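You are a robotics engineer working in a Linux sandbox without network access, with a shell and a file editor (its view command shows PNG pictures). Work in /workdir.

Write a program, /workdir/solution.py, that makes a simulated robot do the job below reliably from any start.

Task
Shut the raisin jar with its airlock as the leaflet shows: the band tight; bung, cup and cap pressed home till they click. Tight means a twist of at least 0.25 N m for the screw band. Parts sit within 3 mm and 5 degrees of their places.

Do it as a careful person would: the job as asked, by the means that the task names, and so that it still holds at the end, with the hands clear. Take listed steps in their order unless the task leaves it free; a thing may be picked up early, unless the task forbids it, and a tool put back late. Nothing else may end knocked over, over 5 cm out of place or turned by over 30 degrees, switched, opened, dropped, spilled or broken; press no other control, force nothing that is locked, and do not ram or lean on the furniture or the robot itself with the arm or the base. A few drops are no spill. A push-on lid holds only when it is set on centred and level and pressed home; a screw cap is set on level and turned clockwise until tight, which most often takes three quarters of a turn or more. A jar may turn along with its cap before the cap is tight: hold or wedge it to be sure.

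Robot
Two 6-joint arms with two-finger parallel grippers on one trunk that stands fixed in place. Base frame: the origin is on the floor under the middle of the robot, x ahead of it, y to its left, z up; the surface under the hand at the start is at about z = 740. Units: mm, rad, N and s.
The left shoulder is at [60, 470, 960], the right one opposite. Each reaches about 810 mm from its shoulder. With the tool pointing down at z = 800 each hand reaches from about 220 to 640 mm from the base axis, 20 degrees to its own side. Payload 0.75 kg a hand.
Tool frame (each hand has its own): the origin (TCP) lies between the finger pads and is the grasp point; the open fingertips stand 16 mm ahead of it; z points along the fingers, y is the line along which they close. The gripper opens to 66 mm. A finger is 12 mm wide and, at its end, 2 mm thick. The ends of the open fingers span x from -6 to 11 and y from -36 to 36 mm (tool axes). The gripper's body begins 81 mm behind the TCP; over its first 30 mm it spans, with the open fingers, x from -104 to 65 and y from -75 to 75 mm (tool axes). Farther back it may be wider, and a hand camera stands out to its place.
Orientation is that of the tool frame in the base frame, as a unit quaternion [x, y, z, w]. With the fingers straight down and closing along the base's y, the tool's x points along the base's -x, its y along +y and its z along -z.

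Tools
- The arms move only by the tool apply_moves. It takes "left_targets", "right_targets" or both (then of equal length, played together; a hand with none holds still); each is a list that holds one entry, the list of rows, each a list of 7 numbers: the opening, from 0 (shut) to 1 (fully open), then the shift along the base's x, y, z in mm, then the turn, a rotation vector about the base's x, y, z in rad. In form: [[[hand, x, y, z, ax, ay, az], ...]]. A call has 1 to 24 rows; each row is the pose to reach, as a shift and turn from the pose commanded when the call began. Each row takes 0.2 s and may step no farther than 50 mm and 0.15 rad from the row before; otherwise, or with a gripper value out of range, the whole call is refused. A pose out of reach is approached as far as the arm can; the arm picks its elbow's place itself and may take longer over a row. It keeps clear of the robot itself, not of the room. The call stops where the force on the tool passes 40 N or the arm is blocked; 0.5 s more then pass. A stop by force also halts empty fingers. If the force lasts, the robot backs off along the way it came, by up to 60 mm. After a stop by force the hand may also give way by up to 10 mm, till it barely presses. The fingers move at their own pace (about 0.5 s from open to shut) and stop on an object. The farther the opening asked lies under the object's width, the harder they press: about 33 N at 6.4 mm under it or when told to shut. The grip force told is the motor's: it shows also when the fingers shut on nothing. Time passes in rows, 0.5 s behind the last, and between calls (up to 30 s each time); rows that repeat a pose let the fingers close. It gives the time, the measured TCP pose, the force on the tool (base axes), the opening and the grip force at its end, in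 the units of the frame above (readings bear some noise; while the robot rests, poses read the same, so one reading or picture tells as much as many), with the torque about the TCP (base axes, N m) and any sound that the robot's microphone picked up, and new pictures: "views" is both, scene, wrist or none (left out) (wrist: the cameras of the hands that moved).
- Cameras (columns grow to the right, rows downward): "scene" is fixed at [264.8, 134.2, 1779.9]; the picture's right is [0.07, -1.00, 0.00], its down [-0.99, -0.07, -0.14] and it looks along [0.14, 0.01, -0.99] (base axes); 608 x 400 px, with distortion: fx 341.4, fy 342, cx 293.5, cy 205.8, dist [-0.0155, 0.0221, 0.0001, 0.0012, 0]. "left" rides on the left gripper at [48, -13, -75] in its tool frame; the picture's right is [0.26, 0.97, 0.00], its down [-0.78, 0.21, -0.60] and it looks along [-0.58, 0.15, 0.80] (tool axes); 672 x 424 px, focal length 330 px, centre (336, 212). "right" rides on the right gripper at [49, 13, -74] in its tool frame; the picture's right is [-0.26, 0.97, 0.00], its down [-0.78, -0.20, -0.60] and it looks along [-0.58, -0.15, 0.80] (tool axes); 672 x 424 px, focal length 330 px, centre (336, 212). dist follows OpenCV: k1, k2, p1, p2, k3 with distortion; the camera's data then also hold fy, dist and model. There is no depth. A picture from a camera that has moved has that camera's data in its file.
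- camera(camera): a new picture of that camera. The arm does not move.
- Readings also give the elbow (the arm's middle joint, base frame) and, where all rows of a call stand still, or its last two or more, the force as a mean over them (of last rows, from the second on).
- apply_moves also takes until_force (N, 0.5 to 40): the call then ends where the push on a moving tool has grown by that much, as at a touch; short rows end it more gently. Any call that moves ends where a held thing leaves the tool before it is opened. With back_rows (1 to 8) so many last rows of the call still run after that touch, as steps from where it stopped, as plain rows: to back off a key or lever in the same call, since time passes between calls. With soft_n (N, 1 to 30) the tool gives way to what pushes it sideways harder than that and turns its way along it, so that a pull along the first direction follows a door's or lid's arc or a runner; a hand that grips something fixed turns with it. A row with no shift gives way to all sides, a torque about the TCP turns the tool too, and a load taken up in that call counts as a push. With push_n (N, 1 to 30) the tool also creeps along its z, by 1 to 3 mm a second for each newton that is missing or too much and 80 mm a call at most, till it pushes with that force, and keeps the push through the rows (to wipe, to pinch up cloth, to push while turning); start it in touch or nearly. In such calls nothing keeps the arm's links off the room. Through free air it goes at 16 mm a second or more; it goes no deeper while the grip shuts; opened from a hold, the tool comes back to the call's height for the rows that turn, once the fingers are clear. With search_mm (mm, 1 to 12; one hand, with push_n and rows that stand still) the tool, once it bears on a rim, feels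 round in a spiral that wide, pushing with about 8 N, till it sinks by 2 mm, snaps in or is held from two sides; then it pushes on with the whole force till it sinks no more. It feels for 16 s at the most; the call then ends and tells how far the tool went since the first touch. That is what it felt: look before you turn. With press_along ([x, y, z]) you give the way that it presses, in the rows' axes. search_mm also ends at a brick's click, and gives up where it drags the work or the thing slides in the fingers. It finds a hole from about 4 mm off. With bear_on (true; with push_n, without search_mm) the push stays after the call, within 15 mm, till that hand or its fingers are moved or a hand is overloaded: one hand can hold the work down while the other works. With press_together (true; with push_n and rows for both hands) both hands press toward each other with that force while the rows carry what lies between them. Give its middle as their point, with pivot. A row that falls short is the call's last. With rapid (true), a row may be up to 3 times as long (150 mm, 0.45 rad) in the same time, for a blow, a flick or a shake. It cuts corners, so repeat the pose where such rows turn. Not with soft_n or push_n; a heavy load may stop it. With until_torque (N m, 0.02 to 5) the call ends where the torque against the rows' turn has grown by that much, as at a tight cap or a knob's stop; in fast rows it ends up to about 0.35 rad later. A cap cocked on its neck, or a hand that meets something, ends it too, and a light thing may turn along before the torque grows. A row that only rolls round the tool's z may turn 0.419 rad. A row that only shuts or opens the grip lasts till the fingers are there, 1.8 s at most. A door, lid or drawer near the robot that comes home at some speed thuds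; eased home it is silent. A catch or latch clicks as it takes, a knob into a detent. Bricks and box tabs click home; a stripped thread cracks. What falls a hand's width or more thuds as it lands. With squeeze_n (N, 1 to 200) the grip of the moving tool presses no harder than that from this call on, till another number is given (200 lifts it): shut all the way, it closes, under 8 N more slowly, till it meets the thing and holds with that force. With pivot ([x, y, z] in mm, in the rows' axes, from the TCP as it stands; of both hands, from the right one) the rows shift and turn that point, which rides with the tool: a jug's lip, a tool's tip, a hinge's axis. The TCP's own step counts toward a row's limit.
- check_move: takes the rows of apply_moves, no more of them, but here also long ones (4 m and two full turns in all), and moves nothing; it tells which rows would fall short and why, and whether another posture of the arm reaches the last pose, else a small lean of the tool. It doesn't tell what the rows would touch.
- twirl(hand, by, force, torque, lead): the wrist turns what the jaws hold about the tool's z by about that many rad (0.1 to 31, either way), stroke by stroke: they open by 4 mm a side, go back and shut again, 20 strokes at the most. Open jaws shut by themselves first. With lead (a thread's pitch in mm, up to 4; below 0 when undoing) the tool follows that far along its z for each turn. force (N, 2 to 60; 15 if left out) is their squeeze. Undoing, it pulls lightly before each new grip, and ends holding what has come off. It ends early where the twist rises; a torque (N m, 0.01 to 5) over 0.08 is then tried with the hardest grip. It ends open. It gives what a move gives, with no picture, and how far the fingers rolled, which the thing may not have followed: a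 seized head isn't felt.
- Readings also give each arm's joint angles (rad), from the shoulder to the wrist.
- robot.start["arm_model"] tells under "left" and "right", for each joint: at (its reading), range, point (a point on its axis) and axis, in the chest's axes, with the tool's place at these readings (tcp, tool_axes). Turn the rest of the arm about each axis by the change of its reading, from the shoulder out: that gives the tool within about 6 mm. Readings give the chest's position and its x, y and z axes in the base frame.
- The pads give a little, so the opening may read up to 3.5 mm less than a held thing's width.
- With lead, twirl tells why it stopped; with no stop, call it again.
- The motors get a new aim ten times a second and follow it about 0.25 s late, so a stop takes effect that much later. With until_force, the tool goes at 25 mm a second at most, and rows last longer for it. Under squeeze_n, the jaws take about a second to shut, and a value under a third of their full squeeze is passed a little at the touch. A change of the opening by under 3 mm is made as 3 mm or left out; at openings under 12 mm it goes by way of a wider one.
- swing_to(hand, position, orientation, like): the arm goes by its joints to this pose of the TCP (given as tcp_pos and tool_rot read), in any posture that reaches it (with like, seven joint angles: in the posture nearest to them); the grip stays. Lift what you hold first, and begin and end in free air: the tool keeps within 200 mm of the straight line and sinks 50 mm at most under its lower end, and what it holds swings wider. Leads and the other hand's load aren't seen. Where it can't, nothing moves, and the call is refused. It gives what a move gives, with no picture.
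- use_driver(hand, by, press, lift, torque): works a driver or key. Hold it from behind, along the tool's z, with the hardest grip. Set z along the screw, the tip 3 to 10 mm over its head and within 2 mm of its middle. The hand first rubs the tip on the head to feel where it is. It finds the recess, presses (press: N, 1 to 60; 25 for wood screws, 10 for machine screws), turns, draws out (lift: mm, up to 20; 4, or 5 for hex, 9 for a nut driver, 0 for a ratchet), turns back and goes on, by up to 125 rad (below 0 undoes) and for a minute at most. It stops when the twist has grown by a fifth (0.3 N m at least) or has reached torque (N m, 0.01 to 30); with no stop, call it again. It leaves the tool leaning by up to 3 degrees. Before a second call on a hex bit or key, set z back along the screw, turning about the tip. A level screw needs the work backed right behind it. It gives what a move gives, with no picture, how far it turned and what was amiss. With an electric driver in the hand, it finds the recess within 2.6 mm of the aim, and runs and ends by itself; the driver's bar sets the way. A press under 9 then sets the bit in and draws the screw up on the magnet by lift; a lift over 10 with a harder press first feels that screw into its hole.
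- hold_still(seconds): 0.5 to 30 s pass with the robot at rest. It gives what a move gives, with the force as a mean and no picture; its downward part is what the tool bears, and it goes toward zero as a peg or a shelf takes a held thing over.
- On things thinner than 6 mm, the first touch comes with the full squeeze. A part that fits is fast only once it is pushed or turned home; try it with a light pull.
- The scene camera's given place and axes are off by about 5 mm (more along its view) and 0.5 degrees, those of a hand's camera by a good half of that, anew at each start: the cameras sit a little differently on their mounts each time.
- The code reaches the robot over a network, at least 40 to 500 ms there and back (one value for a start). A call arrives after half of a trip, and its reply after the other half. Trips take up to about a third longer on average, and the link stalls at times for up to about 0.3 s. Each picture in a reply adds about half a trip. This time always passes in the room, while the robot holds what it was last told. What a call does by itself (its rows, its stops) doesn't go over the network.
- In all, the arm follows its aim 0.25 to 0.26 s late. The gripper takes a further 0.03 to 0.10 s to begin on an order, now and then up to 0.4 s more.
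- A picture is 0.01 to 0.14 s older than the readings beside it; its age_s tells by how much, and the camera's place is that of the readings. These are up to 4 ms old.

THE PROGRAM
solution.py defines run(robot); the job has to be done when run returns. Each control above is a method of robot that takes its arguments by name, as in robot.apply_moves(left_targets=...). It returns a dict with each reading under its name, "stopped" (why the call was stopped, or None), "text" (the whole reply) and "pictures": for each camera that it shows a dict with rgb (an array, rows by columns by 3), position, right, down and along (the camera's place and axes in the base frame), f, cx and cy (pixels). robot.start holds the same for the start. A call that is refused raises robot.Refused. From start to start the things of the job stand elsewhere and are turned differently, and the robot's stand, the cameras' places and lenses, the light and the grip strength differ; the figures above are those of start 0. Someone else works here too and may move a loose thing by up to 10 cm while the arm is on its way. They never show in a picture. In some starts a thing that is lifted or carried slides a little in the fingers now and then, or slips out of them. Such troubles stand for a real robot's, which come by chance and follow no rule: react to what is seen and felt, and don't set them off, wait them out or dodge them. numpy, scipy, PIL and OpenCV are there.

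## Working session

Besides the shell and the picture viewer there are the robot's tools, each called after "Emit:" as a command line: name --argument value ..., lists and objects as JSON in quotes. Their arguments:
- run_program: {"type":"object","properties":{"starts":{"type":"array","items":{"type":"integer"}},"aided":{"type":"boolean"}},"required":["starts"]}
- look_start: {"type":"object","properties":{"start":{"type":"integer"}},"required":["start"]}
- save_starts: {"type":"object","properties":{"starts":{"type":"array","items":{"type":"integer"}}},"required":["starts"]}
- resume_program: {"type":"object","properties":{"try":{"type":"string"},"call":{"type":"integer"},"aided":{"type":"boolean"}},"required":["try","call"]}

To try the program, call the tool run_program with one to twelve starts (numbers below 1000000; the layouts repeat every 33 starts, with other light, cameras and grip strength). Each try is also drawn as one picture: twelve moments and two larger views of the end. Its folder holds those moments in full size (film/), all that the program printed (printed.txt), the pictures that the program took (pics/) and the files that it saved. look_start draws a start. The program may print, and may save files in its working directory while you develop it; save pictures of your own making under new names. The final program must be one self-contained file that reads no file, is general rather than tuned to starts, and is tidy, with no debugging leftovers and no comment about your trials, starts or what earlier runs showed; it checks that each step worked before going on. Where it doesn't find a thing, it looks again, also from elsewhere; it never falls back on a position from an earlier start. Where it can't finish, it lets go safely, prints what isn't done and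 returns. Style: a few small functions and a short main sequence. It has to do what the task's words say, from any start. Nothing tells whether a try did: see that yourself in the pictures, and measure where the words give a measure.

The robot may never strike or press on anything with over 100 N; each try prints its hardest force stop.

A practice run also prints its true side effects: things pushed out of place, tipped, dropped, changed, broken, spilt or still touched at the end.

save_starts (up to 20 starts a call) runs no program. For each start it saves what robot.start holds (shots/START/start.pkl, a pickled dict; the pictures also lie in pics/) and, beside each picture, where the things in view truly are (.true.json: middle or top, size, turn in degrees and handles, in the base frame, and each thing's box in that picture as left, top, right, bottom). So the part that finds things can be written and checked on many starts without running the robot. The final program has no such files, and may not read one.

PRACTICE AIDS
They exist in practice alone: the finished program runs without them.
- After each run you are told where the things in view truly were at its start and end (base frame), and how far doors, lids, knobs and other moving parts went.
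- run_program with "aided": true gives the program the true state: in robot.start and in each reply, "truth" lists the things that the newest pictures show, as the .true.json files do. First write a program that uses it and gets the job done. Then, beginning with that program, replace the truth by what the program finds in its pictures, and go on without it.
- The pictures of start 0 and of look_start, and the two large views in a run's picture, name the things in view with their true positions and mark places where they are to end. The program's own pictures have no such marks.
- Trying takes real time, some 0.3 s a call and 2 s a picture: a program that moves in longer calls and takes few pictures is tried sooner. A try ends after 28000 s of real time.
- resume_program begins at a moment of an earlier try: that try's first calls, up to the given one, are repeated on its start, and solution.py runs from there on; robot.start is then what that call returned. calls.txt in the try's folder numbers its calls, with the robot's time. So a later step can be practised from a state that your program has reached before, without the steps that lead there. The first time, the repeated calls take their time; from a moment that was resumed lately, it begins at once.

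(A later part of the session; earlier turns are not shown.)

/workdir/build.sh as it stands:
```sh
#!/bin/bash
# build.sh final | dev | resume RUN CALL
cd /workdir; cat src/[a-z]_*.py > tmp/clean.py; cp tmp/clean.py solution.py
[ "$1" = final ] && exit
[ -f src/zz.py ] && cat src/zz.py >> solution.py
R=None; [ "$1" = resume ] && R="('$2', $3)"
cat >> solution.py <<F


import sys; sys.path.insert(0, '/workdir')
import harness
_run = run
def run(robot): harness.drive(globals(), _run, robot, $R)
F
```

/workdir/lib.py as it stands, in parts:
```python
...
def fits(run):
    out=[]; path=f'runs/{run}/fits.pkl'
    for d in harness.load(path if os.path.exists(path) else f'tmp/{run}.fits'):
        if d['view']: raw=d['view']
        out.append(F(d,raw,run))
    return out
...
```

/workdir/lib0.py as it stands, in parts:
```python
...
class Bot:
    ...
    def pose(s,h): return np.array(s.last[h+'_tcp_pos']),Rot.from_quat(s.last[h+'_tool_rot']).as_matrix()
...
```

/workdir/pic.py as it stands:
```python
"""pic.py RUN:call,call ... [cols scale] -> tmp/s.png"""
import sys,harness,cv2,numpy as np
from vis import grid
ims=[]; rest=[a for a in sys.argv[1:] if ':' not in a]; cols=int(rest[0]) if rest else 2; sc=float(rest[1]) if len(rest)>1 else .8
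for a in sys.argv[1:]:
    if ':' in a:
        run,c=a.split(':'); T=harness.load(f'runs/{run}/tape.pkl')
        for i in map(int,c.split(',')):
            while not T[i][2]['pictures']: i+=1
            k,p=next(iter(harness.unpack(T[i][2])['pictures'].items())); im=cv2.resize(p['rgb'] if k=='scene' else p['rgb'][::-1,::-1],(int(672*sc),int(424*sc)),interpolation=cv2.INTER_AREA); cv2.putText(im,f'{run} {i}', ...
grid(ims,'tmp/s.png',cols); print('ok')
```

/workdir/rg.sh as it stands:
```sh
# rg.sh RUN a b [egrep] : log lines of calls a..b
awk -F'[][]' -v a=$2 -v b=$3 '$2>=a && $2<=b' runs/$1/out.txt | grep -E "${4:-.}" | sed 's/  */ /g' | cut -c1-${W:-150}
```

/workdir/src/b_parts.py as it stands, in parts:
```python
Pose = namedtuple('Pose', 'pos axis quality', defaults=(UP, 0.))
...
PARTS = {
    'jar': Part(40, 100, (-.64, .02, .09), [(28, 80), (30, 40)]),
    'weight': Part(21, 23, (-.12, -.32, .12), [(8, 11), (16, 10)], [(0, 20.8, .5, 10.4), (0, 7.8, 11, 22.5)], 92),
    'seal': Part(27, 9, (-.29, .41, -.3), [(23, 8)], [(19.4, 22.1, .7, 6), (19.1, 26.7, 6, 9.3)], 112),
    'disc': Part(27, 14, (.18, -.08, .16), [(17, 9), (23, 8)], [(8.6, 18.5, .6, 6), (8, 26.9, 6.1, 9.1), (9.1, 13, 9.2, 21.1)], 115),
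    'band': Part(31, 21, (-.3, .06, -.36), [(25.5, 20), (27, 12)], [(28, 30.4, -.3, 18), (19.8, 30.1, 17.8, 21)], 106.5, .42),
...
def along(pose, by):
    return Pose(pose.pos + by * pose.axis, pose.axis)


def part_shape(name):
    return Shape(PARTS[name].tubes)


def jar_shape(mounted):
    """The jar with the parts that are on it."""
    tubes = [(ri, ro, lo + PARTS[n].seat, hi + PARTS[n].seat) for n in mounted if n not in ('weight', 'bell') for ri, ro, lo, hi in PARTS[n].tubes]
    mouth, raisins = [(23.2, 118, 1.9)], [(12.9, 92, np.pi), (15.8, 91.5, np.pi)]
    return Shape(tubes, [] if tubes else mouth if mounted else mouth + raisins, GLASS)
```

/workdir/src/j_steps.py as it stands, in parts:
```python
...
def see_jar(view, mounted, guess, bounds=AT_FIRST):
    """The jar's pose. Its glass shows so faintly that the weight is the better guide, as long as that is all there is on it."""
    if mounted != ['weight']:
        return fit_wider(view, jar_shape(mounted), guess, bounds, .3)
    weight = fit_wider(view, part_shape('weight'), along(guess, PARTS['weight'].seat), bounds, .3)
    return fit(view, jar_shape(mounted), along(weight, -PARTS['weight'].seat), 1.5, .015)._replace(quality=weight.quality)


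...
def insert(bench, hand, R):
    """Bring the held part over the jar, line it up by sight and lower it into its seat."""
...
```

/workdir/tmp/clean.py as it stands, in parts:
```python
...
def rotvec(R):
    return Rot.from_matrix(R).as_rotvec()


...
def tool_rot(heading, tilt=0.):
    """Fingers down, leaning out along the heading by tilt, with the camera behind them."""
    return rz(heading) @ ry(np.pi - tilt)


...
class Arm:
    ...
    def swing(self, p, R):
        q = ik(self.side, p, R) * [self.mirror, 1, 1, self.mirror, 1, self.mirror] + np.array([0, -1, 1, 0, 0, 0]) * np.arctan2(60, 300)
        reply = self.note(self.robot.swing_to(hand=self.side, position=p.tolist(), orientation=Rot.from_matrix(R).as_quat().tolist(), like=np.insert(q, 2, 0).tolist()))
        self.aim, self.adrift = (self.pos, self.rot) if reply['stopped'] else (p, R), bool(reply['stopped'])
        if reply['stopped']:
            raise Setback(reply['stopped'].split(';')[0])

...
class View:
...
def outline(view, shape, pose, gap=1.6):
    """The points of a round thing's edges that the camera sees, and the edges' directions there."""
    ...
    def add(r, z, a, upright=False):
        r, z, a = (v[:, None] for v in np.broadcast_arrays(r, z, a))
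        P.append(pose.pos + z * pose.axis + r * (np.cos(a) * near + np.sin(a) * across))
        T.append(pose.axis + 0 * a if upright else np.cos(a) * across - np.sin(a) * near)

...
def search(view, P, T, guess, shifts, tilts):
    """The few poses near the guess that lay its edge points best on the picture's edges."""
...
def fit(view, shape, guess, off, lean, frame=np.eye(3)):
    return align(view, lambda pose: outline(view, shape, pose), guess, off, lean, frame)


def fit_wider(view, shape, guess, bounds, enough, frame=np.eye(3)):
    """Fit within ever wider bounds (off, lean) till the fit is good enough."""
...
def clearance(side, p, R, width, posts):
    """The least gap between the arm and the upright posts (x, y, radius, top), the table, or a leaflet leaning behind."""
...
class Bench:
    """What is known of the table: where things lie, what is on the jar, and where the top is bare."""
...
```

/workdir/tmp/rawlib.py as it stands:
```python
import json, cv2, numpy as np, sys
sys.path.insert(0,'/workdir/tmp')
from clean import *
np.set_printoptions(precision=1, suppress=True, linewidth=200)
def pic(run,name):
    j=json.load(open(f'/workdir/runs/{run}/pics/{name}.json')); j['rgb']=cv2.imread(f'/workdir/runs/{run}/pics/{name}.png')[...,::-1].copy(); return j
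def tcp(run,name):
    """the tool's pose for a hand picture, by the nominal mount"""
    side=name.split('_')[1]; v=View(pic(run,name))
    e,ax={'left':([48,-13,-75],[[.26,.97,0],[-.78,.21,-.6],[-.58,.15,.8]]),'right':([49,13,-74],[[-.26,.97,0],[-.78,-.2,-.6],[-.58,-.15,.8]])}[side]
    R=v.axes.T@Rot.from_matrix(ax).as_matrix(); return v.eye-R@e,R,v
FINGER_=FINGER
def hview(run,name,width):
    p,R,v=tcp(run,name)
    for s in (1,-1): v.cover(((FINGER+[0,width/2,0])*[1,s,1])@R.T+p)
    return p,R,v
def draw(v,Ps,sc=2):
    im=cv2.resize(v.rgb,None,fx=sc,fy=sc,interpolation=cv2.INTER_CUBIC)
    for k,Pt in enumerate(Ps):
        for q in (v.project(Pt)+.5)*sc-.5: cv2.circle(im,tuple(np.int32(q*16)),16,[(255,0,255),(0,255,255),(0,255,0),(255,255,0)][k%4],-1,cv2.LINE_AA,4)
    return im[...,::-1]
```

View /workdir/tmp/s.png

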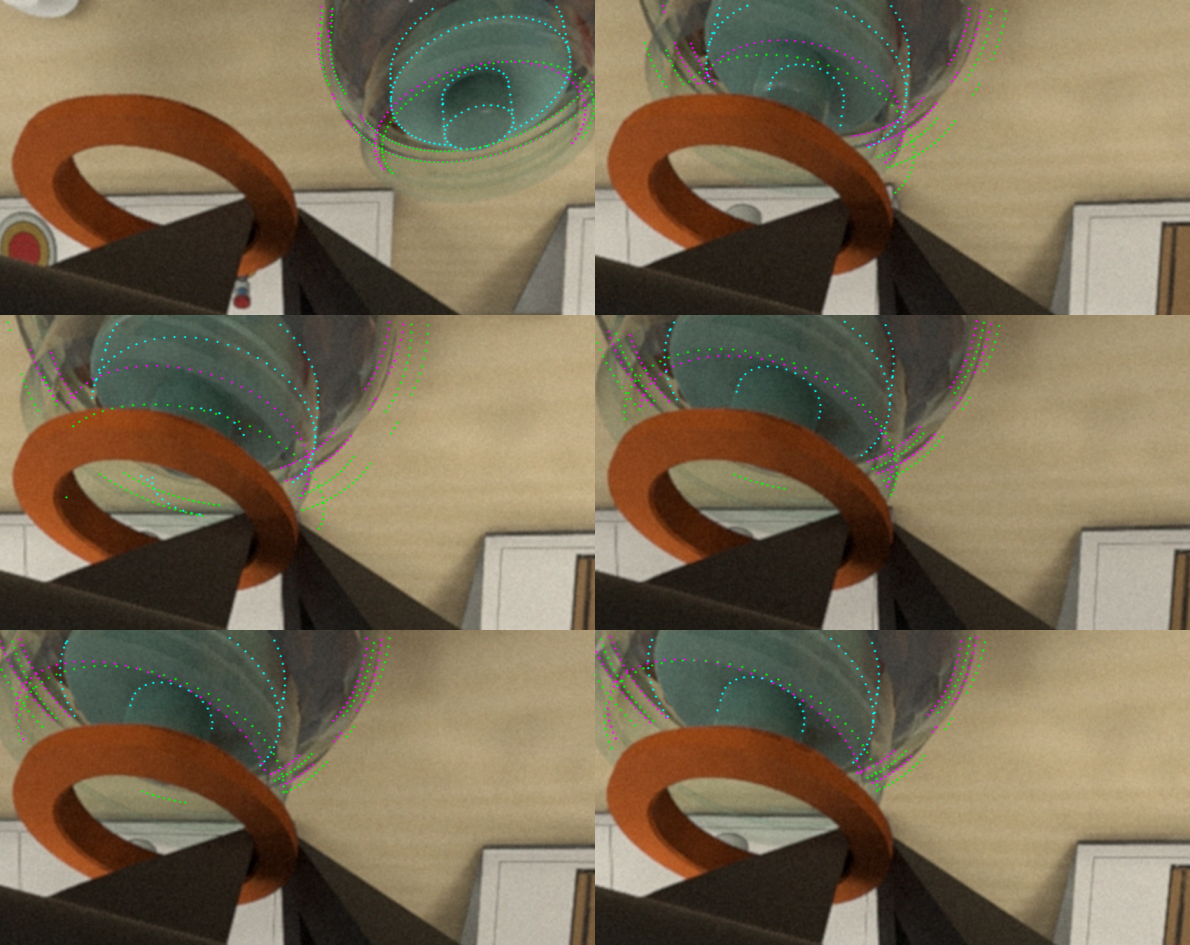

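```bash
cd /workdir; cat > tmp/a.py <<'E'
from rawlib import *
run='043_start1007'; ims=[]
for n in (123,176,180):
    p,R,v=hview(run,f'{n}_left',66); Ps=[]
    if n>123:
        seal=fit_wider(v,part_shape('seal'),Pose(np.array([480,150,855.])),[((22,22,10),.1)],.44); v.solids=[(PARTS['seal'].tubes,seal)]
    g=Pose(np.array([477,155,832.]))
    for b in ((14,14,7),.04),((22,22,14),.05):
        w=fit(v,part_shape('weight'),g,*b); print(n,w.pos,np.degrees(w.axis),round(w.quality,2)); Ps.append(outline(v,part_shape('weight'),w)[0])
    j=fit(v,jar_shape(['weight']),along(g,-92),(14,14,7),.04); print('  jar',along(j,92).pos,round(j.quality,2)); Ps.append(outline(v,jar_shape(['weight']),j)[0])
    ims.append(draw(v,Ps)[:560,400:1000])
cv2.imwrite('s.png',np.hstack(ims))
E
cd tmp; python3 a.py
```

```text
123 [465.8 149.6 833.9] [-0.4 -0.4 57.3] 0.41
123 [465.8 149.7 833.9] [-0.3 -0.4 57.3] 0.42
  jar [466.1 147.9 832.1] 0.34
176 [469.2 147.9 829.4] [ 0.   0.  57.3] 0.25
176 [466.5 148.6 841.8] [-0.1  0.1 57.3] 0.28
  jar [466.8 148.9 832.7] 0.31
180 [467.2 150.1 830.8] [-0.3  0.1 57.3] 0.36
180 [469.2 148.6 826.6] [ 0.  -0.1 57.3] 0.23
  jar [484.4 149.5 829.9] 0.21
```

View /workdir/tmp/s.png

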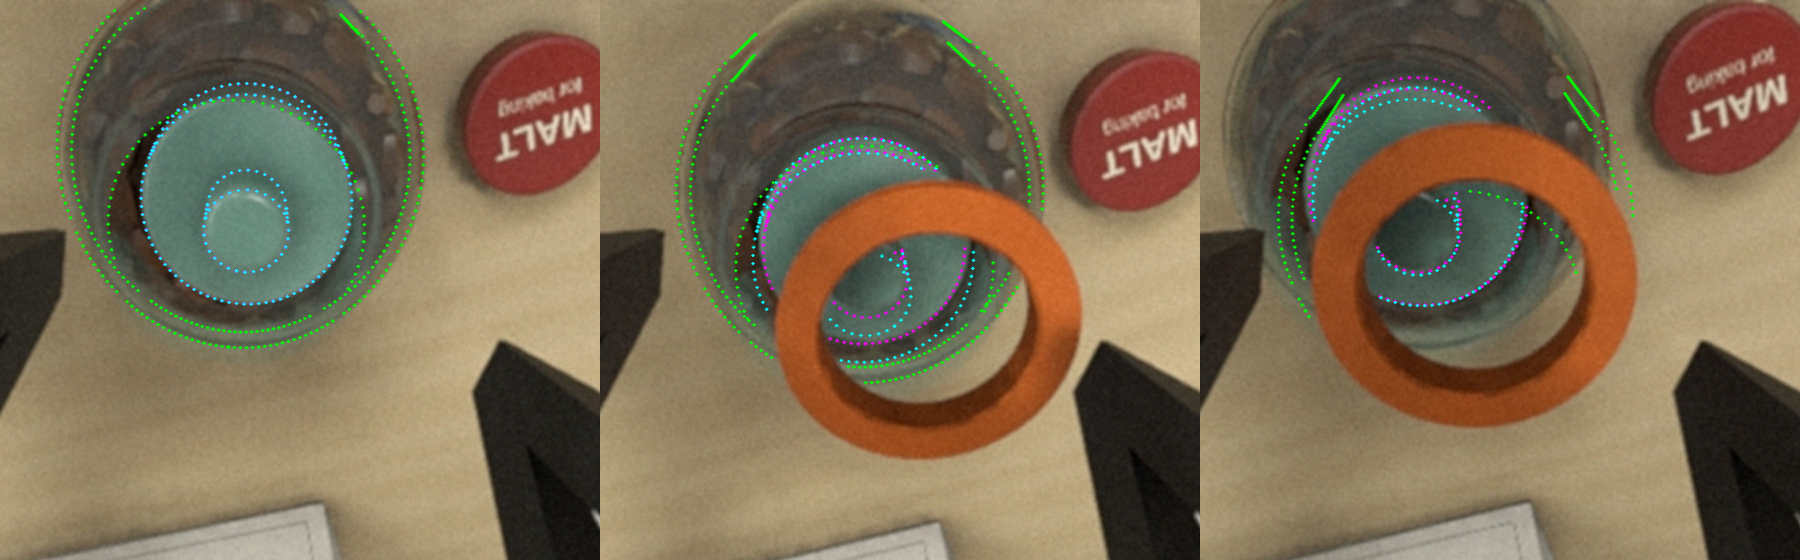

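```bash
cd /workdir; cat > tmp/offc.py <<'E'
import sys,glob; sys.path.insert(0,'/workdir')
from lib import *
from multiprocessing import Pool
def one(run):
    try: fs=fits(run)
    except Exception as e: return []
    best={}; out=[]
    for f in fs:
        if f.who=='look_down' and f.name in('seal','disc') and (f.call not in best or f.pose.quality>best[f.call].pose.quality+.03): best[f.call]=f
    seen=set()
    for f in best.values():
        if f.pose.quality<.2 or f.name in seen: continue
        seen.add(f.name)
        v=f.v(); v.solids=[(PARTS[f.name].tubes,f.pose)]
        jar=see_jar(v,['weight'] if f.name=='seal' else ['weight','seal'],along(f.guess,-PARTS[f.name].seat))
        out.append((run,f.call,f.name,np.linalg.norm(np.cross(f.pose.pos-jar.pos,jar.axis)),jar.quality,np.linalg.norm(np.cross(f.pose.pos-f.guess.pos,f.guess.axis)),np.degrees(np.linalg.norm(np.cross(f.pose.axis,f.guess.axis))),(f.pose.pos-jar.pos)@jar.axis-PARTS[f.name].seat))
    return out
runs=[r[5:-9] for r in sorted(glob.glob('runs/0[2-4]*/fits.pkl')) if r[5:8]>='025']
with Pool(2) as p: res=sum(p.map(one,runs,1),[])
for n in 'seal','disc':
    d=np.array([r[3] for r in res if r[2]==n]); print(n,len(d),np.sort(d)[::-1][:20],'q',np.sort([r[4] for r in res if r[2]==n])[:8].round(2).tolist())
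for r in res:
    if r[3]>4.5: print(r[:3],np.round(r[3:],2).tolist())
E
time python3 tmp/offc.py
```

```text
seal 63 [23.  16.7  9.1  8.   7.1  6.9  6.4  5.6  5.5  5.2  5.2  5.2  4.9  4.7  4.5  4.2  3.8  3.5  3.2  2.9] q [0.17, 0.18, 0.2, 0.22, 0.27, 0.27, 0.28, 0.29]
disc 62 [5.2 4.3 4.3 3.4 3.3 2.3 2.1 2.  2.  1.9 1.8 1.8 1.7 1.6 1.5 1.5 1.4 1.4 1.4 1.3] q [0.21, 0.25, 0.26, 0.35, 0.37, 0.37, 0.38, 0.39]
('025_start45', 98, 'seal') [7.05, 0.27, 8.94, 1.28, -17.16]
('025_start46', 101, 'seal') [16.72, 0.18, 17.78, 1.1, 1.97]
('025_start48', 479, 'disc') [5.24, 0.21, 8.47, 0.59, 1.81]
('025_start64', 115, 'seal') [5.54, 0.27, 8.9, 2.04, 5.08]
('026_start43', 99, 'seal') [23.0, 0.17, 22.91, 1.6, -1.61]
('026_start45', 109, 'seal') [8.03, 0.31, 9.14, 1.36, -7.38]
('026_start50', 152, 'seal') [6.93, 0.28, 12.99, 1.06, -16.08]
('026_start52', 91, 'seal') [9.11, 0.41, 18.33, 15.72, 3.43]
('026_start53', 86, 'seal') [5.23, 0.36, 6.54, 6.51, 5.63]
('026_start55', 161, 'seal') [4.5, 0.22, 19.94, 0.74, 6.94]
('026_start64', 156, 'seal') [4.67, 0.39, 6.48, 14.24, 4.94]
('030_start43', 99, 'seal') [6.38, 0.2, 21.13, 9.46, 6.45]
('030_start64', 151, 'seal') [5.17, 0.29, 7.65, 1.52, 4.72]
('032_start43', 99, 'seal') [5.58, 0.4, 8.18, 13.26, 5.78]
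('041_start221', 120, 'seal') [5.19, 0.46, 8.7, 13.82, 5.33]
('041_start31', 213, 'seal') [4.93, 0.47, 10.22, 9.67, 2.95]
real	1m11.167s
user	2m5.237s
sys	0m11.929s
```

```bash
cd /workdir; for r in 042_start97 042_start196; do echo == $r; grep -n "PICK cup\|SETBACK\|PICK block" runs/$r/out.txt | cut -c1-150 | tail -22; done; bash rg.sh 042_start97 400 426 | cut -c1-230
```

```text
== 042_start97
66:[76] SETBACK the seal is not where it seemed to be
344:[383] SETBACK the cup cannot be reached
347:[384] SETBACK the cup cannot be reached
350:[385] PICK block 13 right q [0.67, 1.22, 0.78, -0.14, 0.59, 0.24] tilt 32 yz 0 skew 0
364:[408] SETBACK the cup cannot be reached
367:[409] PICK cup 10 right q [0.69, 1.39, 0.62, -0.85, 0.32, -0.78] tilt 53 yz -45 skew -0
381:[423] SETBACK the fingers missed the cup
384:[428] SETBACK the cup cannot be reached
387:[429] SETBACK the cup cannot be reached
390:[430] SETBACK the cup cannot be reached
393:[431] SETBACK the cup cannot be reached
== 042_start196
12:[10] SETBACK the jar is not where it seemed to be
28:[27] SETBACK stopped in row 5 (left hand): the held thing left the tool
379:[435] PICK block 13 right q [0.61, 1.27, 0.65, 0.1, 0.82, -0.23] tilt 24 yz 0 skew 0
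393:[459] PICK cup 10 right q [0.57, 1.38, 0.55, 0.24, 0.48, -1.91] tilt 43 yz -39 skew -0
411:[477] SETBACK the fingers missed the cup
414:[482] SETBACK the cup cannot be reached
417:[483] SETBACK the cup cannot be reached
420:[484] SETBACK the cup cannot be reached
423:[485] SETBACK the cup cannot be reached
426:[486] SETBACK the cup cannot be reached
429:[487] SETBACK the cup cannot be reached
432:[488] SETBACK the cup cannot be reached
[402] ADV lower by [ 0.6 -1.4 -50. ] left 42.2 at [586.1 -30.3 773.5]
[402] LET_GO
[408] survey jar:0.37(5) cup:0.64(21) bell:0.84(3) cap:0.85(2) block:0.61(2) <jar 480,283 z740-858 yaw91 tilt0> <band 480,283 z846-867 yaw56 tilt0> <b
[408] SET_ASIDE cup
[408] SETBACK the cup cannot be reached
[409] survey jar:0.36(5) cup:0.65(21) bell:0.85(3) cap:0.86(2) block:0.60(2) <jar 480,283 z740-858 yaw91 tilt0> <band 480,283 z846-867 yaw56 tilt0> <b
[409] SET_ASIDE cup
[409] PICK cup 10 right q [0.69, 1.39, 0.62, -0.85, 0.32, -0.78] tilt 53 yz -45 skew -0
[413] settle err [ 0.8 -0.1 2.3] 0.2deg
[414] fit cup r13 [657.3 -21.4 752.9] d [-2.9 8.9 -3.9] ax [0.56, -0.83, 0.03] q0.20 <cup 673,-64 z740-772 yaw135 tilt90>
[414] fit cup r13 [642.7 -28.5 756. ] d [-9.2 8.1 -0.9] ax [0.71, -0.7, 0.03] q0.39 <cup 673,-64 z740-772 yaw135 tilt90>
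[414] fit cup r13 [641.3 -30.5 754. ] d [-3.8 13.9 -3. ] ax [0.8, -0.6, 0.02] q0.20 <cup 673,-64 z740-772 yaw135 tilt90>
[414] fit cup r13 [ 708.4 -107.6 759.2] d [-6.3 11.3 -1.2] ax [-0.56, 0.83, -0.04] q0.18 <cup 673,-64 z740-772 yaw135 tilt90>
[414] fit cup r13 [ 729.3 -122.5 760.3] d [ 6.3 -9.9 -0.1] ax [-0.67, 0.74, -0.04] q0.25 <cup 673,-64 z740-772 yaw135 tilt90>
[414] fit cup r13 [ 737.6 -109.3 760. ] d [ 7.8 -4.5 -0.2] ax [-0.8, 0.6, -0.03] q0.17 <cup 673,-64 z740-772 yaw135 tilt90>
[414] LEARN sight post [-6.1 7.4 -0.4 1.4 1.4] bias [ 0.2 0. 0.1 -1.4 0.2 -0.8] [-3. 3.5 0.4]
[415] settle err [ 0.8 -0.6 -0.1] 0.2deg
[416] fit cup r4 [643.3 -28.6 756.3] d [ 0.6 -0.1 0.3] ax [0.71, -0.7, 0.03] q0.26 <cup 673,-64 z740-772 yaw135 tilt90>
[420] ADV reach_for by [ 19.1 8.3 -15. ] left 0.0 at [639.4 -35.5 764.7]
[421] fit cup r1.5 [643.9 -29.4 756.2] d [ 0.5 -0.7 -0.1] ax [0.71, -0.7, 0.03] q0.30 <cup 673,-64 z740-772 yaw135 tilt90>
[422] jaws/shut_on t711.6 [640.7 -36.1 765.8] aim [646.9 -34. 780.6] F [-7.8, -7.7, 5.8] T [-0.07, 0.0, -0.08] w6.2 q5 -0.90 {'squeeze_n': 15} 
[423] SETBACK the fingers missed the cup
```

```bash
cd /workdir; bash rg.sh 042_start196 459 484 | cut -c1-200; grep -h -A25 "PICK cup 1[03] " runs/0[34]*/out.txt | grep "PICK cup\|shut_on\|SETBACK\|held" | cut -c1-170; python3 pic.py 042_start97:414,416,421 3 .8
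```

```text
[459] survey jar:0.89(11) cup:0.65(32) bell:0.77(16) cap:0.93(11) block:0.66(15) <jar 512,257 z740-858 yaw105 tilt0> <band 512,257 z846-867 yaw62 tilt
[459] SET_ASIDE cup
[459] PICK cup 10 right q [0.57, 1.38, 0.55, 0.24, 0.48, -1.91] tilt 43 yz -39 skew -0
[463] settle err [-0.5 0.8 2.8] 0.2deg
[464] fit cup r13 [647. -32.4 754.4] d [-10.1 1.4 2. ] ax [0.55, -0.83, 0.03] q0.13 <cup 673,-64 z740-772 yaw135 tilt90>
[464] fit cup r13 [643.4 -33.3 752. ] d [-5.5 6.9 -0.6] ax [0.7, -0.71, 0.04] q0.45 <cup 673,-64 z740-772 yaw135 tilt90>
[464] fit cup r13 [643.3 -29.5 747.3] d [ 1.2 18.6 -5.5] ax [0.77, -0.63, 0.01] q0.18 <cup 673,-64 z740-772 yaw135 tilt90>
[464] fit cup r13 [ 706.5 -116.3 755.9] d [-6.2 5.4 0.1] ax [-0.54, 0.84, -0.04] q0.20 <cup 673,-64 z740-772 yaw135 tilt90>
[464] fit cup r13 [ 732.2 -122.7 756.5] d [11.3 -7.4 0.8] ax [-0.71, 0.71, -0.03] q0.47 <cup 673,-64 z740-772 yaw135 tilt90>
[464] fit cup r13 [ 736.3 -117.1 756.1] d [ 8.6 -9.7 0.6] ax [-0.78, 0.62, -0.03] q0.30 <cup 673,-64 z740-772 yaw135 tilt90>
[464] LEARN sight post [-4.2 6.3 -0.1 0.5 0.5] bias [ 0.4 0. 0. -1.5 0.8 -0.8] [ 1.7 14.1 0.2]
[466] settle err [ 0.9 -1.2 0.9] 0.3deg
[467] fit cup r4 [642.6 -31.4 753. ] d [-0.7 1.9 0.9] ax [0.7, -0.71, 0.04] q0.40 <cup 673,-64 z740-772 yaw135 tilt90>
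[468] settle err [-0.8 0. -1.4] 0.1deg
[469] fit cup r4 [642.6 -31.3 753.3] d [-0. 0. 0.3] ax [0.7, -0.71, 0.04] q0.43 <cup 673,-64 z740-772 yaw135 tilt90>
[470] settle err [-0.1 0.8 0.1] 0.3deg
[471] fit cup r4 [642.7 -31.7 753.1] d [ 0.1 -0.3 -0.2] ax [0.7, -0.71, 0.04] q0.39 <cup 673,-64 z740-772 yaw135 tilt90>
[474] ADV reach_for by [ 15. 11.7 -17.6] left 0.0 at [640.2 -43. 761.2]
[475] fit cup r1.5 [643.5 -31.1 753.2] d [0.7 0.6 0.1] ax [0.7, -0.71, 0.04] q0.47 <cup 673,-64 z740-772 yaw135 tilt90>
[476] jaws/shut_on t862.8 [640.9 -41.3 762.7] aim [645.2 -36.5 778. ] F [-6.6, -4.0, 2.9] T [0.03, -0.08, -0.03] w6.7 q5 -1.95 {'squeeze_n': 15} 
[477] SETBACK the fingers missed the cup
[482] survey jar:0.90(11) cup:0.61(30) bell:0.76(16) cap:0.94(14) block:0.68(15) <jar 512,257 z740-858 yaw105 tilt0> <band 512,257 z846-867 yaw62 tilt
[482] SET_ASIDE cup
[482] SETBACK the cup cannot be reached
[483] survey jar:0.87(11) cup:0.61(30) bell:0.76(16) cap:0.92(11) block:0.68(15) <jar 512,257 z740-858 yaw105 tilt0> <band 512,257 z846-867 yaw62 tilt
[483] SET_ASIDE cup
[483] SETBACK the cup cannot be reached
[484] survey jar:0.90(11) cup:0.62(30) bell:0.77(16) cap:0.92(11) block:0.68(15) <jar 512,257 z740-858 yaw105 tilt0> <band 512,257 z846-867 yaw62 tilt
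[484] SET_ASIDE cup
[484] SETBACK the cup cannot be reached
[391] PICK cup 13 left q [-0.63, 1.39, 0.62, -0.77, 0.35, -0.63] tilt 52 yz -45 skew -0
[403] SETBACK the cup is no longer there
[407] PICK cup 13 left q [-0.62, 1.38, 0.64, -0.8, 0.35, -0.6] tilt 52 yz -45 skew -0
[422]   jaws/shut_on t660.9 [612.6  27.7 765.6] aim [616.3  21.3 781. ] F [-3.2, 2.4, 3.1] T [0.05, -0.01, 0.0] w14.1 q5 0.51 {'squeeze_n': 15}  
[422]   held [18.2  0.  13.8] [-57.3  -0.    0. ] 14.1
[436] PICK cup 48 left q [-0.6, 1.07, 1.02, 0.21, 0.96, 2.86] tilt 12 yz -9 skew -0
[30] PICK cup 13 left q [-1.02, 1.28, 0.69, 0.43, 0.65, 0.63] tilt 35 yz 32 skew -0
[46]   jaws/shut_on t88.5 [460.9 -69.9 764.2] aim [466.7 -73.  777.5] F [-6.3, 7.4, 2.4] T [-0.09, -0.09, 0.01] w14.0 q5 -0.63 {'squeeze_n': 15}  
[46]   held [-9.8  0.  13. ] [56.7 -0.  -8.2] 14.0
[486] PICK cup 13 right q [0.57, 1.37, 0.58, 0.25, 0.46, 1.23] tilt 43 yz 39 skew -0
[502] SETBACK the cup is no longer there
[506] PICK cup 13 right q [0.59, 1.38, 0.55, 0.21, 0.48, -1.6] tilt 43 yz -38 skew -15
[526] SETBACK the fingers met something by the cup
[530] PICK cup 13 right q [0.53, 1.39, 0.63, 0.97, 0.36, -2.37] tilt 54 yz -43 skew -15
[548] SETBACK the fingers met something by the cup
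[552] PICK cup 13 right q [0.54, 1.39, 0.64, 0.98, 0.35, -2.38] tilt 54 yz -43 skew -15
[566] SETBACK the fingers met something by the cup
[580]   jaws/shut_on t971.7 [575.8 -69.7 764.8] aim [578.6 -64.8 775.5] F [-3.3, -2.7, 2.7] T [0.0, -0.03, 0.1] w45.9 q5 -0.19 {'squeeze_n': 20}  
[580]   held [ 9.6  0.  26.3] [-24.1   0.  -52. ] 45.9
[582]   follow/shift t974.3 [572.2 -70.6 784.7] aim [572.2 -70.6 784.7] F [6.0, 5.8, -1.3] T [-0.09, 0.1, -0.08] w18.3 q5 -0.18  stopped in row 1 (right hand): the held t
[582] SETBACK stopped in row 1 (right hand): the held thing left the tool
[615] PICK cup 13 right q [0.68, 1.4, 0.62, -0.84, 0.32, -0.79] tilt 53 yz -45 skew -0
[631] SETBACK the fingers met something by the cup
[635] PICK cup 13 right q [0.54, 1.4, 0.6, 0.84, 0.39, -2.5] tilt 52 yz -45 skew -0
[654] SETBACK the fingers met something by the cup
[658] PICK cup 13 right q [0.68, 1.38, 0.64, -0.87, 0.32, -0.75] tilt 53 yz -45 skew -0
[675]   jaws/shut_on t1141.1 [649.8 -33.5 766.9] aim [663.8 -28.8 780.1] F [-2.4, -1.8, 1.2] T [-0.07, 0.02, -0.14] w0.0 q5 -0.96 {'squeeze_n': 15}  
[676] SETBACK the fingers missed the cup
[432] PICK cup 13 right q [0.57, 1.37, 0.58, 0.25, 0.46, 1.23] tilt 43 yz 39 skew -0
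[451] SETBACK the cup is no longer there
[455] PICK cup 13 right q [0.58, 1.4, 0.51, 0.22, 0.5, 1.26] tilt 43 yz 39 skew -0
[475] SETBACK the fingers met something by the cup
[479] PICK cup 13 right q [0.59, 1.39, 0.52, 0.21, 0.49, -1.86] tilt 43 yz -39 skew -0
[484] SETBACK the cup lies another way
[488] SETBACK the cup cannot be reached
[489] SETBACK the cup cannot be reached
[490] SETBACK the cup cannot be reached
[491] SETBACK the cup cannot be reached
[492] SETBACK the cup cannot be reached
[554] PICK cup 13 right q [0.58, 1.36, 0.59, 0.24, 0.45, -1.89] tilt 43 yz -39 skew -0
[571]   jaws/shut_on t982.5 [645.5 -42.5 764.2] aim [648.5 -37.1 779.3] F [-6.2, -4.1, 2.3] T [0.02, -0.03, -0.01] w14.1 q5 -1.95 {'squeeze_n': 15}  
[571]   held [-10.6  -0.   12.5] [57.3  0.   0.7] 14.1
[586] PICK cup 48 left q [-1.07, 1.27, 0.6, 0.09, 1.15, -2.15] tilt 9 yz -9 skew -0
[390] PICK cup 13 right q [0.48, 1.25, 0.64, 0.08, 1.06, 0.46] tilt 12 yz 9 skew -0
[405]   jaws/shut_on t627.2 [ 587.6 -184.8  763.6] aim [ 592.2 -179.3  775.7] F [-6.4, -3.2, 2.1] T [-0.12, 0.1, 0.01] w13.6 q5 0.67 {'squeeze_n': 15}  
[405]   held [-12.5   0.   11.9] [56.8 -0.  -7.5] 13.6
[420] PICK cup 48 left q [-1.02, 1.12, 0.89, 0.0, 1.13, -1.55] tilt 0 yz 0 skew -0
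[499] PICK cup 13 right q [0.41, 1.29, 0.55, 0.0, 1.16, -0.01] tilt 8 yz 0 skew -0
[511]   jaws/shut_on t970.8 [ 626.9 -216.2  767.1] aim [ 630.4 -212.4  779.7] F [-7.5, -3.2, 1.8] T [0.05, -0.1, 0.02] w14.1 q5 0.15 {'squeeze_n': 15}  
[511]   held [-12.1   0.   13.3] [56.8 -0.  -7.5] 14.1
[529] PICK cup 48 right q [0.52, 1.25, 0.63, -0.0, 1.26, 1.82] tilt 0 yz 0 skew -0
[373] PICK cup 13 left q [-0.55, 1.38, 0.64, -1.01, 0.52, -0.36] tilt 52 yz -45 skew 0
[394]   jaws/shut_on t637.4 [615.7  22.1 766. ] aim [619.2  16.7 782.1] F [-2.5, 0.6, 2.9] T [0.01, -0.01, 0.0] w14.1 q5 0.45 {'squeeze_n': 15}  
[394]   held [17.1  0.  14.7] [-56.7  -0.   -7.9] 14.1
[414] PICK cup 48 left q [-0.43, 1.11, 0.91, 0.0, 1.12, -2.78] tilt 0 yz 0 skew 0
[444] PICK cup 13 right q [0.33, 1.35, 0.45, 0.18, 1.2, -0.19] tilt 13 yz 8 skew 15
[457]   jaws/shut_on t803.5 [ 627.8 -216.9  765.3] aim [ 631.6 -213.3  777.7] F [4.8, 1.5, 1.6] T [0.02, 0.11, 0.06] w14.5 q5 -0.24 {'squeeze_n': 15}  
[457]   held [-9.9 -0.  13.7] [56.7  0.  -8.1] 14.5
[473] PICK cup 48 right q [0.31, 0.94, 1.26, -0.0, 0.94, 0.05] tilt 0 yz 0 skew -0
[569] PICK cup 13 right q [0.54, 1.4, 0.62, 0.95, 0.36, -2.35] tilt 54 yz -43 skew -15
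[581] SETBACK the cup is no longer there
[585] SETBACK the cup cannot be reached
[586] SETBACK the cup cannot be reached
[587] SETBACK the cup cannot be reached
[588] SETBACK the cup cannot be reached
[137] PICK cup 13 left q [-0.43, 1.21, 0.78, -0.31, 0.78, -1.14] tilt 26 yz -24 skew 15
[142] SETBACK the cup is not where it seemed to be
[146] PICK cup 13 left q [-0.43, 1.21, 0.78, -0.31, 0.78, -1.14] tilt 26 yz -24 skew 15
[151] SETBACK the cup is not where it seemed to be
[155] PICK cup 66 left q [-0.49, 1.22, 0.72, -0.01, 0.9, -1.8] tilt 17 yz -16 skew -15
[459] PICK cup 10 right q [0.57, 1.38, 0.55, 0.24, 0.48, -1.91] tilt 43 yz -39 skew -0
[476]   jaws/shut_on t862.8 [640.9 -41.3 762.7] aim [645.2 -36.5 778. ] F [-6.6, -4.0, 2.9] T [0.03, -0.08, -0.03] w6.7 q5 -1.95 {'squeeze_n': 15}  
[477] SETBACK the fingers missed the cup
[482] SETBACK the cup cannot be reached
[483] SETBACK the cup cannot be reached
[549] PICK cup 10 right q [0.69, 1.26, 0.81, 0.71, 0.49, 0.57] tilt 43 yz 39 skew 0
[554] SETBACK the cup lies another way
[558] PICK cup 66 left q [-0.77, 1.39, 0.45, 0.26, 0.79, -0.5] tilt 32 yz 0 skew 0
[570]   jaws/shut_on t1008.7 [584.2   4.  769.6] aim [588.8   2.2 785.2] F [-8.3, 9.3, 3.3] T [-0.07, -0.07, -0.1] w30.8 q5 0.50 {'squeeze_n': 15}  
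[570]   held [-52.6   0.   45.3] [ 47.6  -0.  -31.9] 30.8
[409] PICK cup 10 right q [0.69, 1.39, 0.62, -0.85, 0.32, -0.78] tilt 53 yz -45 skew -0
[422]   jaws/shut_on t711.6 [640.7 -36.1 765.8] aim [646.9 -34.  780.6] F [-7.8, -7.7, 5.8] T [-0.07, 0.0, -0.08] w6.2 q5 -0.90 {'squeeze_n': 15}  
[423] SETBACK the fingers missed the cup
[428] SETBACK the cup cannot be reached
[429] SETBACK the cup cannot be reached
[430] SETBACK the cup cannot be reached
ok
```

View /workdir/tmp/s.png

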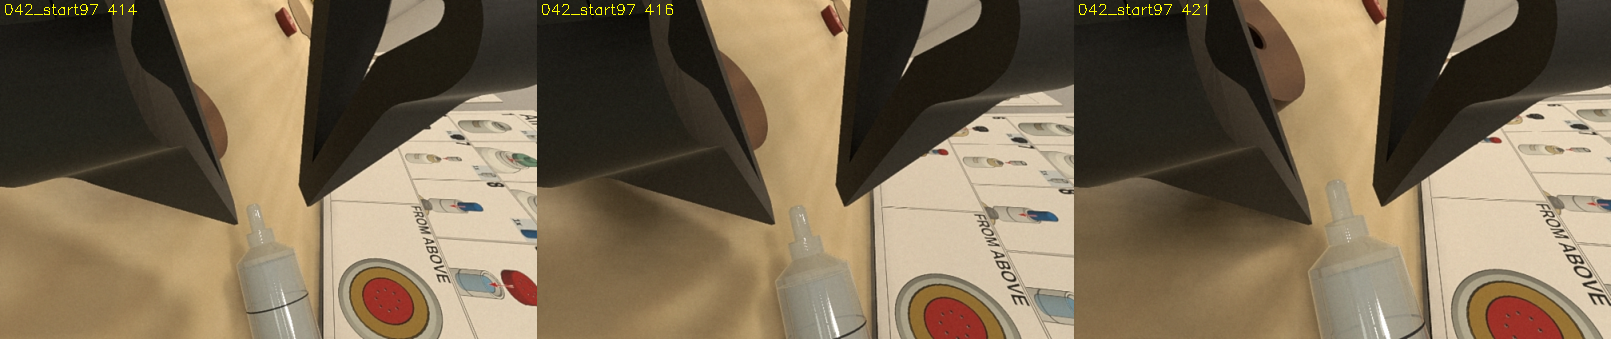

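```bash
cd /workdir; cat > tmp/a.py <<'E'
from rawlib import *
run='043_start1005'
for n in (696,700,704,712,723,731,734,736,738,756,824,827,829):
    p,R,v=tcp(run,f'{n}_right'); print(n,p,R[:,2].round(2).tolist())
E
cd tmp; python3 a.py; cd ..; sed -n 688,712p runs/043_start1005/calls.txt | tr '\n' ';'
cat > src/zz.py <<'E'
def run(robot):
    bench = Bench(robot); hand = bench.hands[0]
    hand.swing(np.array([300., 0, 960]), tool_rot(-1.1, .2))
    def probe(p, R):
        p0, R0 = hand.aim
        r = robot.check_move(left_targets=[[[.9, *map(float, p - p0), *map(float, rotvec(R @ R0.T))]]])
        return r['text'][:260].replace('\n', ' ')
    R = np.array([[-.03, -.91, .42], np.cross([.06, -.42, -.9], [-.03, -.91, .42]), [.06, -.42, -.9]]).T; R = Rot.from_matrix(R).as_matrix()
    hand.swing(np.array([290., 0, 900]), R)
    for x, z in ((246, 800), (246, 785), (246, 775), (246, 762), (252, 762), (258, 762), (264, 762), (270, 762), (230, 790), (215, 790), (215, 805)):
        print(x, z, probe(np.array([x, -13., z]), R))
E
./build.sh dev
```

```text
696 [ 434.8 -178.3  943.6] [-0.34, 0.46, -0.82]
700 [ 440.2 -187.8  946.2] [-0.31, 0.4, -0.86]
704 [ 440.2 -187.6  947. ] [-0.31, 0.41, -0.86]
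712 [ 438.7 -184.1  927. ] [-0.31, 0.42, -0.85]
723 [ 422.3 -169.   994.5] [-0.01, 0.05, -1.0]
731 [ 422.4 -166.1  993.9] [-0.01, 0.04, -1.0]
734 [ 409.  -169.9  973.4] [-0.01, 0.05, -1.0]
736 [ 407.2 -171.7  971.9] [-0.01, 0.05, -1.0]
738 [ 406.6 -172.   962.8] [-0.01, 0.05, -1.0]
756 [ 423.7 -169.2  994.2] [-0.01, 0.05, -1.0]
824 [ 420.7 -167.6  992. ] [-0.02, 0.06, -1.0]
827 [ 426.6 -166.5  977.6] [-0.01, 0.05, -1.0]
829 [ 425.6 -166.9  970.3] [-0.01, 0.05, -1.0]
688 1162.0 s camera;689 1163.4 s apply_moves;690 1164.5 s apply_moves;691 1165.7 s apply_moves;692 1167.4 s apply_moves;693 1169.8 s apply_moves;694 1172.5 s apply_moves;695 1175.7 s apply_moves;696 1177.5 s apply_moves;697 1179.0 s apply_moves;698 1180.0 s swing_to;699 1184.7 s apply_moves;700 1185.7 s swing_to;701 1185.9 s camera;702 1188.7 s apply_moves;703 1193.5 s apply_moves;704 1194.6 s apply_moves;705 1196.6 s apply_moves;706 1196.8 s camera;707 1206.0 s apply_moves;708 1207.0 s swing_to;709 1207.2 s camera;710 1210.3 s apply_moves;711 1215.9 s apply_moves;712 1221.5 s apply_moves;
```

Emit:
run_program --starts '[16]' --aided true

```text
start 16: the program ran to its end; ended at 0 s after 1 calls; force stops 0; side effects: none; picture: runs/044_start16/film.png
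truly, at the start (base frame, mm): raisin jar middle [505.0, -5.0, 799.0], turned -139.0 degrees; stoneware weight middle [336.0, 86.0, 752.0], turned -34.0 degrees; jar seal middle [244.0, 112.0, 745.0], turned 26.0 degrees; lid disc middle [378.0, 249.0, 750.0], turned 80.0 degrees; airlock bell middle [518.0, -192.0, 755.0], turned -120.0 degrees; screw band middle [389.0, -58.0, 750.0], turned 27.0 degrees; bored bung middle [314.0, -205.0, 749.0], turned 103.0 degrees; airlock cup middle [415.0, 158.0, 756.0], turned 2.0 degrees; vent cap middle [254.0, -7.0, 746.0], turned 118.0 degrees; airlock block middle [490.0, -120.0, 750.0], turned -90.0 degrees; dried starter pack middle [285.0, 325.0, 748.0], turned -4.0 degrees; salt pack middle [395.0, 325.0, 748.0], turned 5.0 degrees
truly, at the end (base frame, mm): raisin jar middle [505.0, -5.0, 799.0], turned -139.0 degrees; stoneware weight middle [336.0, 86.0, 752.0], turned -34.0 degrees; jar seal middle [244.0, 112.0, 745.0], turned 26.0 degrees; lid disc middle [378.0, 249.0, 750.0], turned 80.0 degrees; airlock bell middle [518.0, -192.0, 755.0], turned -120.0 degrees; screw band middle [389.0, -58.0, 750.0], turned 27.0 degrees; bored bung middle [314.0, -205.0, 749.0], turned 103.0 degrees; airlock cup middle [415.0, 158.0, 756.0], turned 2.0 degrees; vent cap middle [254.0, -7.0, 746.0], turned 118.0 degrees; airlock block middle [490.0, -120.0, 750.0], turned -90.0 degrees; dried starter pack middle [285.0, 325.0, 748.0], turned -4.0 degrees; salt pack middle [395.0, 325.0, 748.0], turned 5.0 degrees
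_matrix(R).as_quat().tolist(), like=np.insert(q, 2, 0).tolist()))
                      ~~~~~~~~~~~~~~~~~~~^^^^^^^^^^^^^^^^^^^^^^^^^^^^^^^^^^^^^^^^^^^^^^^^^^^^^^^^^^^^^^^^^^^^^^^^^^^^^^^^^^^^^^^^^^^^^^^^^^^^^^^^^^^^^^^^^^^^^^^^^^
  File "/workdir/harness.py", line 43, in call
    else: r = getattr(s.robot, name)(**k)
              ~~~~~~~~~~~~~~~~~~~~~~^^^^^
           ~~~~~~~~~~~~^^
Refused: it found no way there; nothing moved
```

```bash
cd /workdir; grep -h -A22 "PRESS_HOME" runs/0[34]*/out.txt | grep "ADV lower" | sed 's/.*left \([0-9.]*\).*/\1/' | sort -n | head -12 | tr '\n' ' '
python3 - <<'E'
s=open('/workdir/src/zz.py').read()
s=s.replace("    hand.swing(np.array([300., 0, 960]), tool_rot(-1.1, .2))\n","    for h in bench.hands: h.swing(*h.rest)\n    hand.swing(np.array([330., 50, 980]), tool_rot(-1.1, .2))\n").replace("[290., 0, 900]","[300., 0, 950]")
open('/workdir/src/zz.py','w').write(s)
E
./build.sh dev
```

```text
2.3 2.9 3.2 3.3 3.6 3.6 3.7 4.0 4.0 4.3 4.3 4.4 
```

Emit:
run_program --starts '[16]' --aided true

```text
start 16: the program ran to its end; ended at 11 s after 15 calls; force stops 0; side effects: none; picture: runs/045_start16/film.png
truly, at the start (base frame, mm): raisin jar middle [505.0, -5.0, 799.0], turned -139.0 degrees; stoneware weight middle [336.0, 86.0, 752.0], turned -34.0 degrees; jar seal middle [244.0, 112.0, 745.0], turned 26.0 degrees; lid disc middle [378.0, 249.0, 750.0], turned 80.0 degrees; airlock bell middle [518.0, -192.0, 755.0], turned -120.0 degrees; screw band middle [389.0, -58.0, 750.0], turned 27.0 degrees; bored bung middle [314.0, -205.0, 749.0], turned 103.0 degrees; airlock cup middle [415.0, 158.0, 756.0], turned 2.0 degrees; vent cap middle [254.0, -7.0, 746.0], turned 118.0 degrees; airlock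 block middle [490.0, -120.0, 750.0], turned -90.0 degrees; dried starter pack middle [285.0, 325.0, 748.0], turned -4.0 degrees; salt pack middle [395.0, 325.0, 748.0], turned 5.0 degrees
truly, at the end (base frame, mm): raisin jar middle [505.0, -5.0, 799.0], turned -139.0 degrees; stoneware weight middle [336.0, 86.0, 752.0], turned -34.0 degrees; jar seal middle [244.0, 112.0, 745.0], turned 26.0 degrees; lid disc middle [378.0, 249.0, 750.0], turned 80.0 degrees; airlock bell middle [518.0, -192.0, 755.0], turned -120.0 degrees; screw band middle [389.0, -58.0, 750.0], turned 27.0 degrees; bored bung middle [314.0, -205.0, 749.0], turned 103.0 degrees; airlock cup middle [415.0, 158.0, 756.0], turned 2.0 degrees; vent cap middle [254.0, -7.0, 746.0], turned 118.0 degrees; airlock block middle [490.0, -120.0, 750.0], turned -90.0 degrees; mill deck middle [440.0, -543.0, 758.0], turned -90.0 degrees; notched side panel middle [564.0, -552.0, 783.0], turned -90.0 degrees; dried starter pack middle [285.0, 325.0, 748.0], turned -4.0 degrees; salt pack middle [395.0, 325.0, 748.0], turned 5.0 degrees; plain back panel middle [600.0, -552.0, 783.0], turned -90.0 degrees; panel rack middle [600.0, -552.0, 750.0], turned -90.0 degrees
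truly, parts that move: brown mailer right front ear turns from 90 (shut) to 0 (open) degrees: -0 at the start, -0 to -0 on the way, -0 at the end; brown mailer right outer wall turns from 90 (shut) to 0 (open) degrees: -0 at the start, -0 to -0 on the way, -0 at the end; brown mailer front wall turns from 90 (shut) to 0 (open) degrees: 0 at the start, 0 to 0 on the way, 0 at the end; brown mailer right wall top turns from 90 (shut) to 0 (open) degrees: -0 at the start, -0 to -0 on the way, -0 at the end; brown mailer right inner wall turns from 90 (shut) to 0 (open) degrees: -0 at the start, -0 to -0 on the way, -0 at the end
246 800 every row is in reach
246 785 every row is in reach
246 775 left hand would fall short: row 1 (row 1: the arm would meet the robot's body; short by 9.0 mm and 0.0 rad; no clear posture reaches the last pose from here; it does with the tool turned by [-0.175, 0.175, -0.087] rad about the base axes)
246 762 left hand would fall short: row 1 (row 1: the arm would meet the robot's body; short by 21.0 mm and 0.0 rad; no clear posture reaches the last pose from here; it does with the tool turned by [-0.175, 0.175, -0.087] rad about the base axes)
252 762 left hand would fall short: row 1 (row 1: the arm would meet the robot's body; short by 18.0 mm and 0.0 rad; no clear posture reaches the last pose from here; it does with the tool turned by [-0.175, 0.175, -0.087] rad about the base axes)
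258 762 every row is in reach
264 762 every row is in reach
270 762 every row is in reach
230 790 left hand would fall short: row 1 (row 1: the arm would meet the robot's body; short by 20.0 mm and 0.0 rad; no clear posture reaches the last pose from here; it does with the tool turned by [0.0, 0.244, -0.105] rad about the base axes)
215 790 left hand would fall short: row 1 (row 1: the arm would meet the robot's body; short by 37.0 mm and 0.0 rad; no clear posture reaches the last pose from here)
215 805 left hand would fall short: row 1 (row 1: the arm would meet the robot's body; short by 26.0 mm and 0.0 rad; no clear posture reaches the last pose from here)
```

```bash
cd /workdir; cat > src/zz.py <<'E'
def run(robot):
    import pickle
    bench = Bench(robot); hand = bench.hands[0]; out = []
    for h in bench.hands: h.swing(*h.rest)
    hand.swing(np.array([330., 50, 980]), tool_rot(-1.1, .2))
    def probe(p, R):
        p0, R0 = hand.aim
        rows = [[.9, *map(float, q - p0), *map(float, rotvec(R @ R0.T))] for q in ([330, p[1], 900], [330, p[1], p[2]], p)]
        return robot.check_move(left_targets=[rows])['text']
    for y in (0, 60, 120, 180, 260):
        for heading, tilt, z in ((-1.57, 0, 760), (0, 0, 760), (-2.6, 0, 760), (-1.57, .42, 760), (-2.3, .42, 760), (-3.14, .42, 760), (-1.57, 0, 800), (-1.57, 0, 830)):
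            R = tool_rot(heading, tilt); t = probe(np.array([150., y, z]), R)
            m = __import__('re').search(r"row 3: the arm would meet the robot's body; short by ([0-9.]+)", t)
            x = 150 + float(m.group(1)) if m else None
            out.append((y, heading, tilt, z, x))
            print(y, heading, tilt, z, x and (x, round(clearance('left', np.array([x, y, z]), R, 60, np.array([Bench.TRUNK])))) or t[:60], end=' | ')
        print()
    pickle.dump(out, open('trunk.pkl', 'wb'))
E
./build.sh dev
```

```text
(no output)
```

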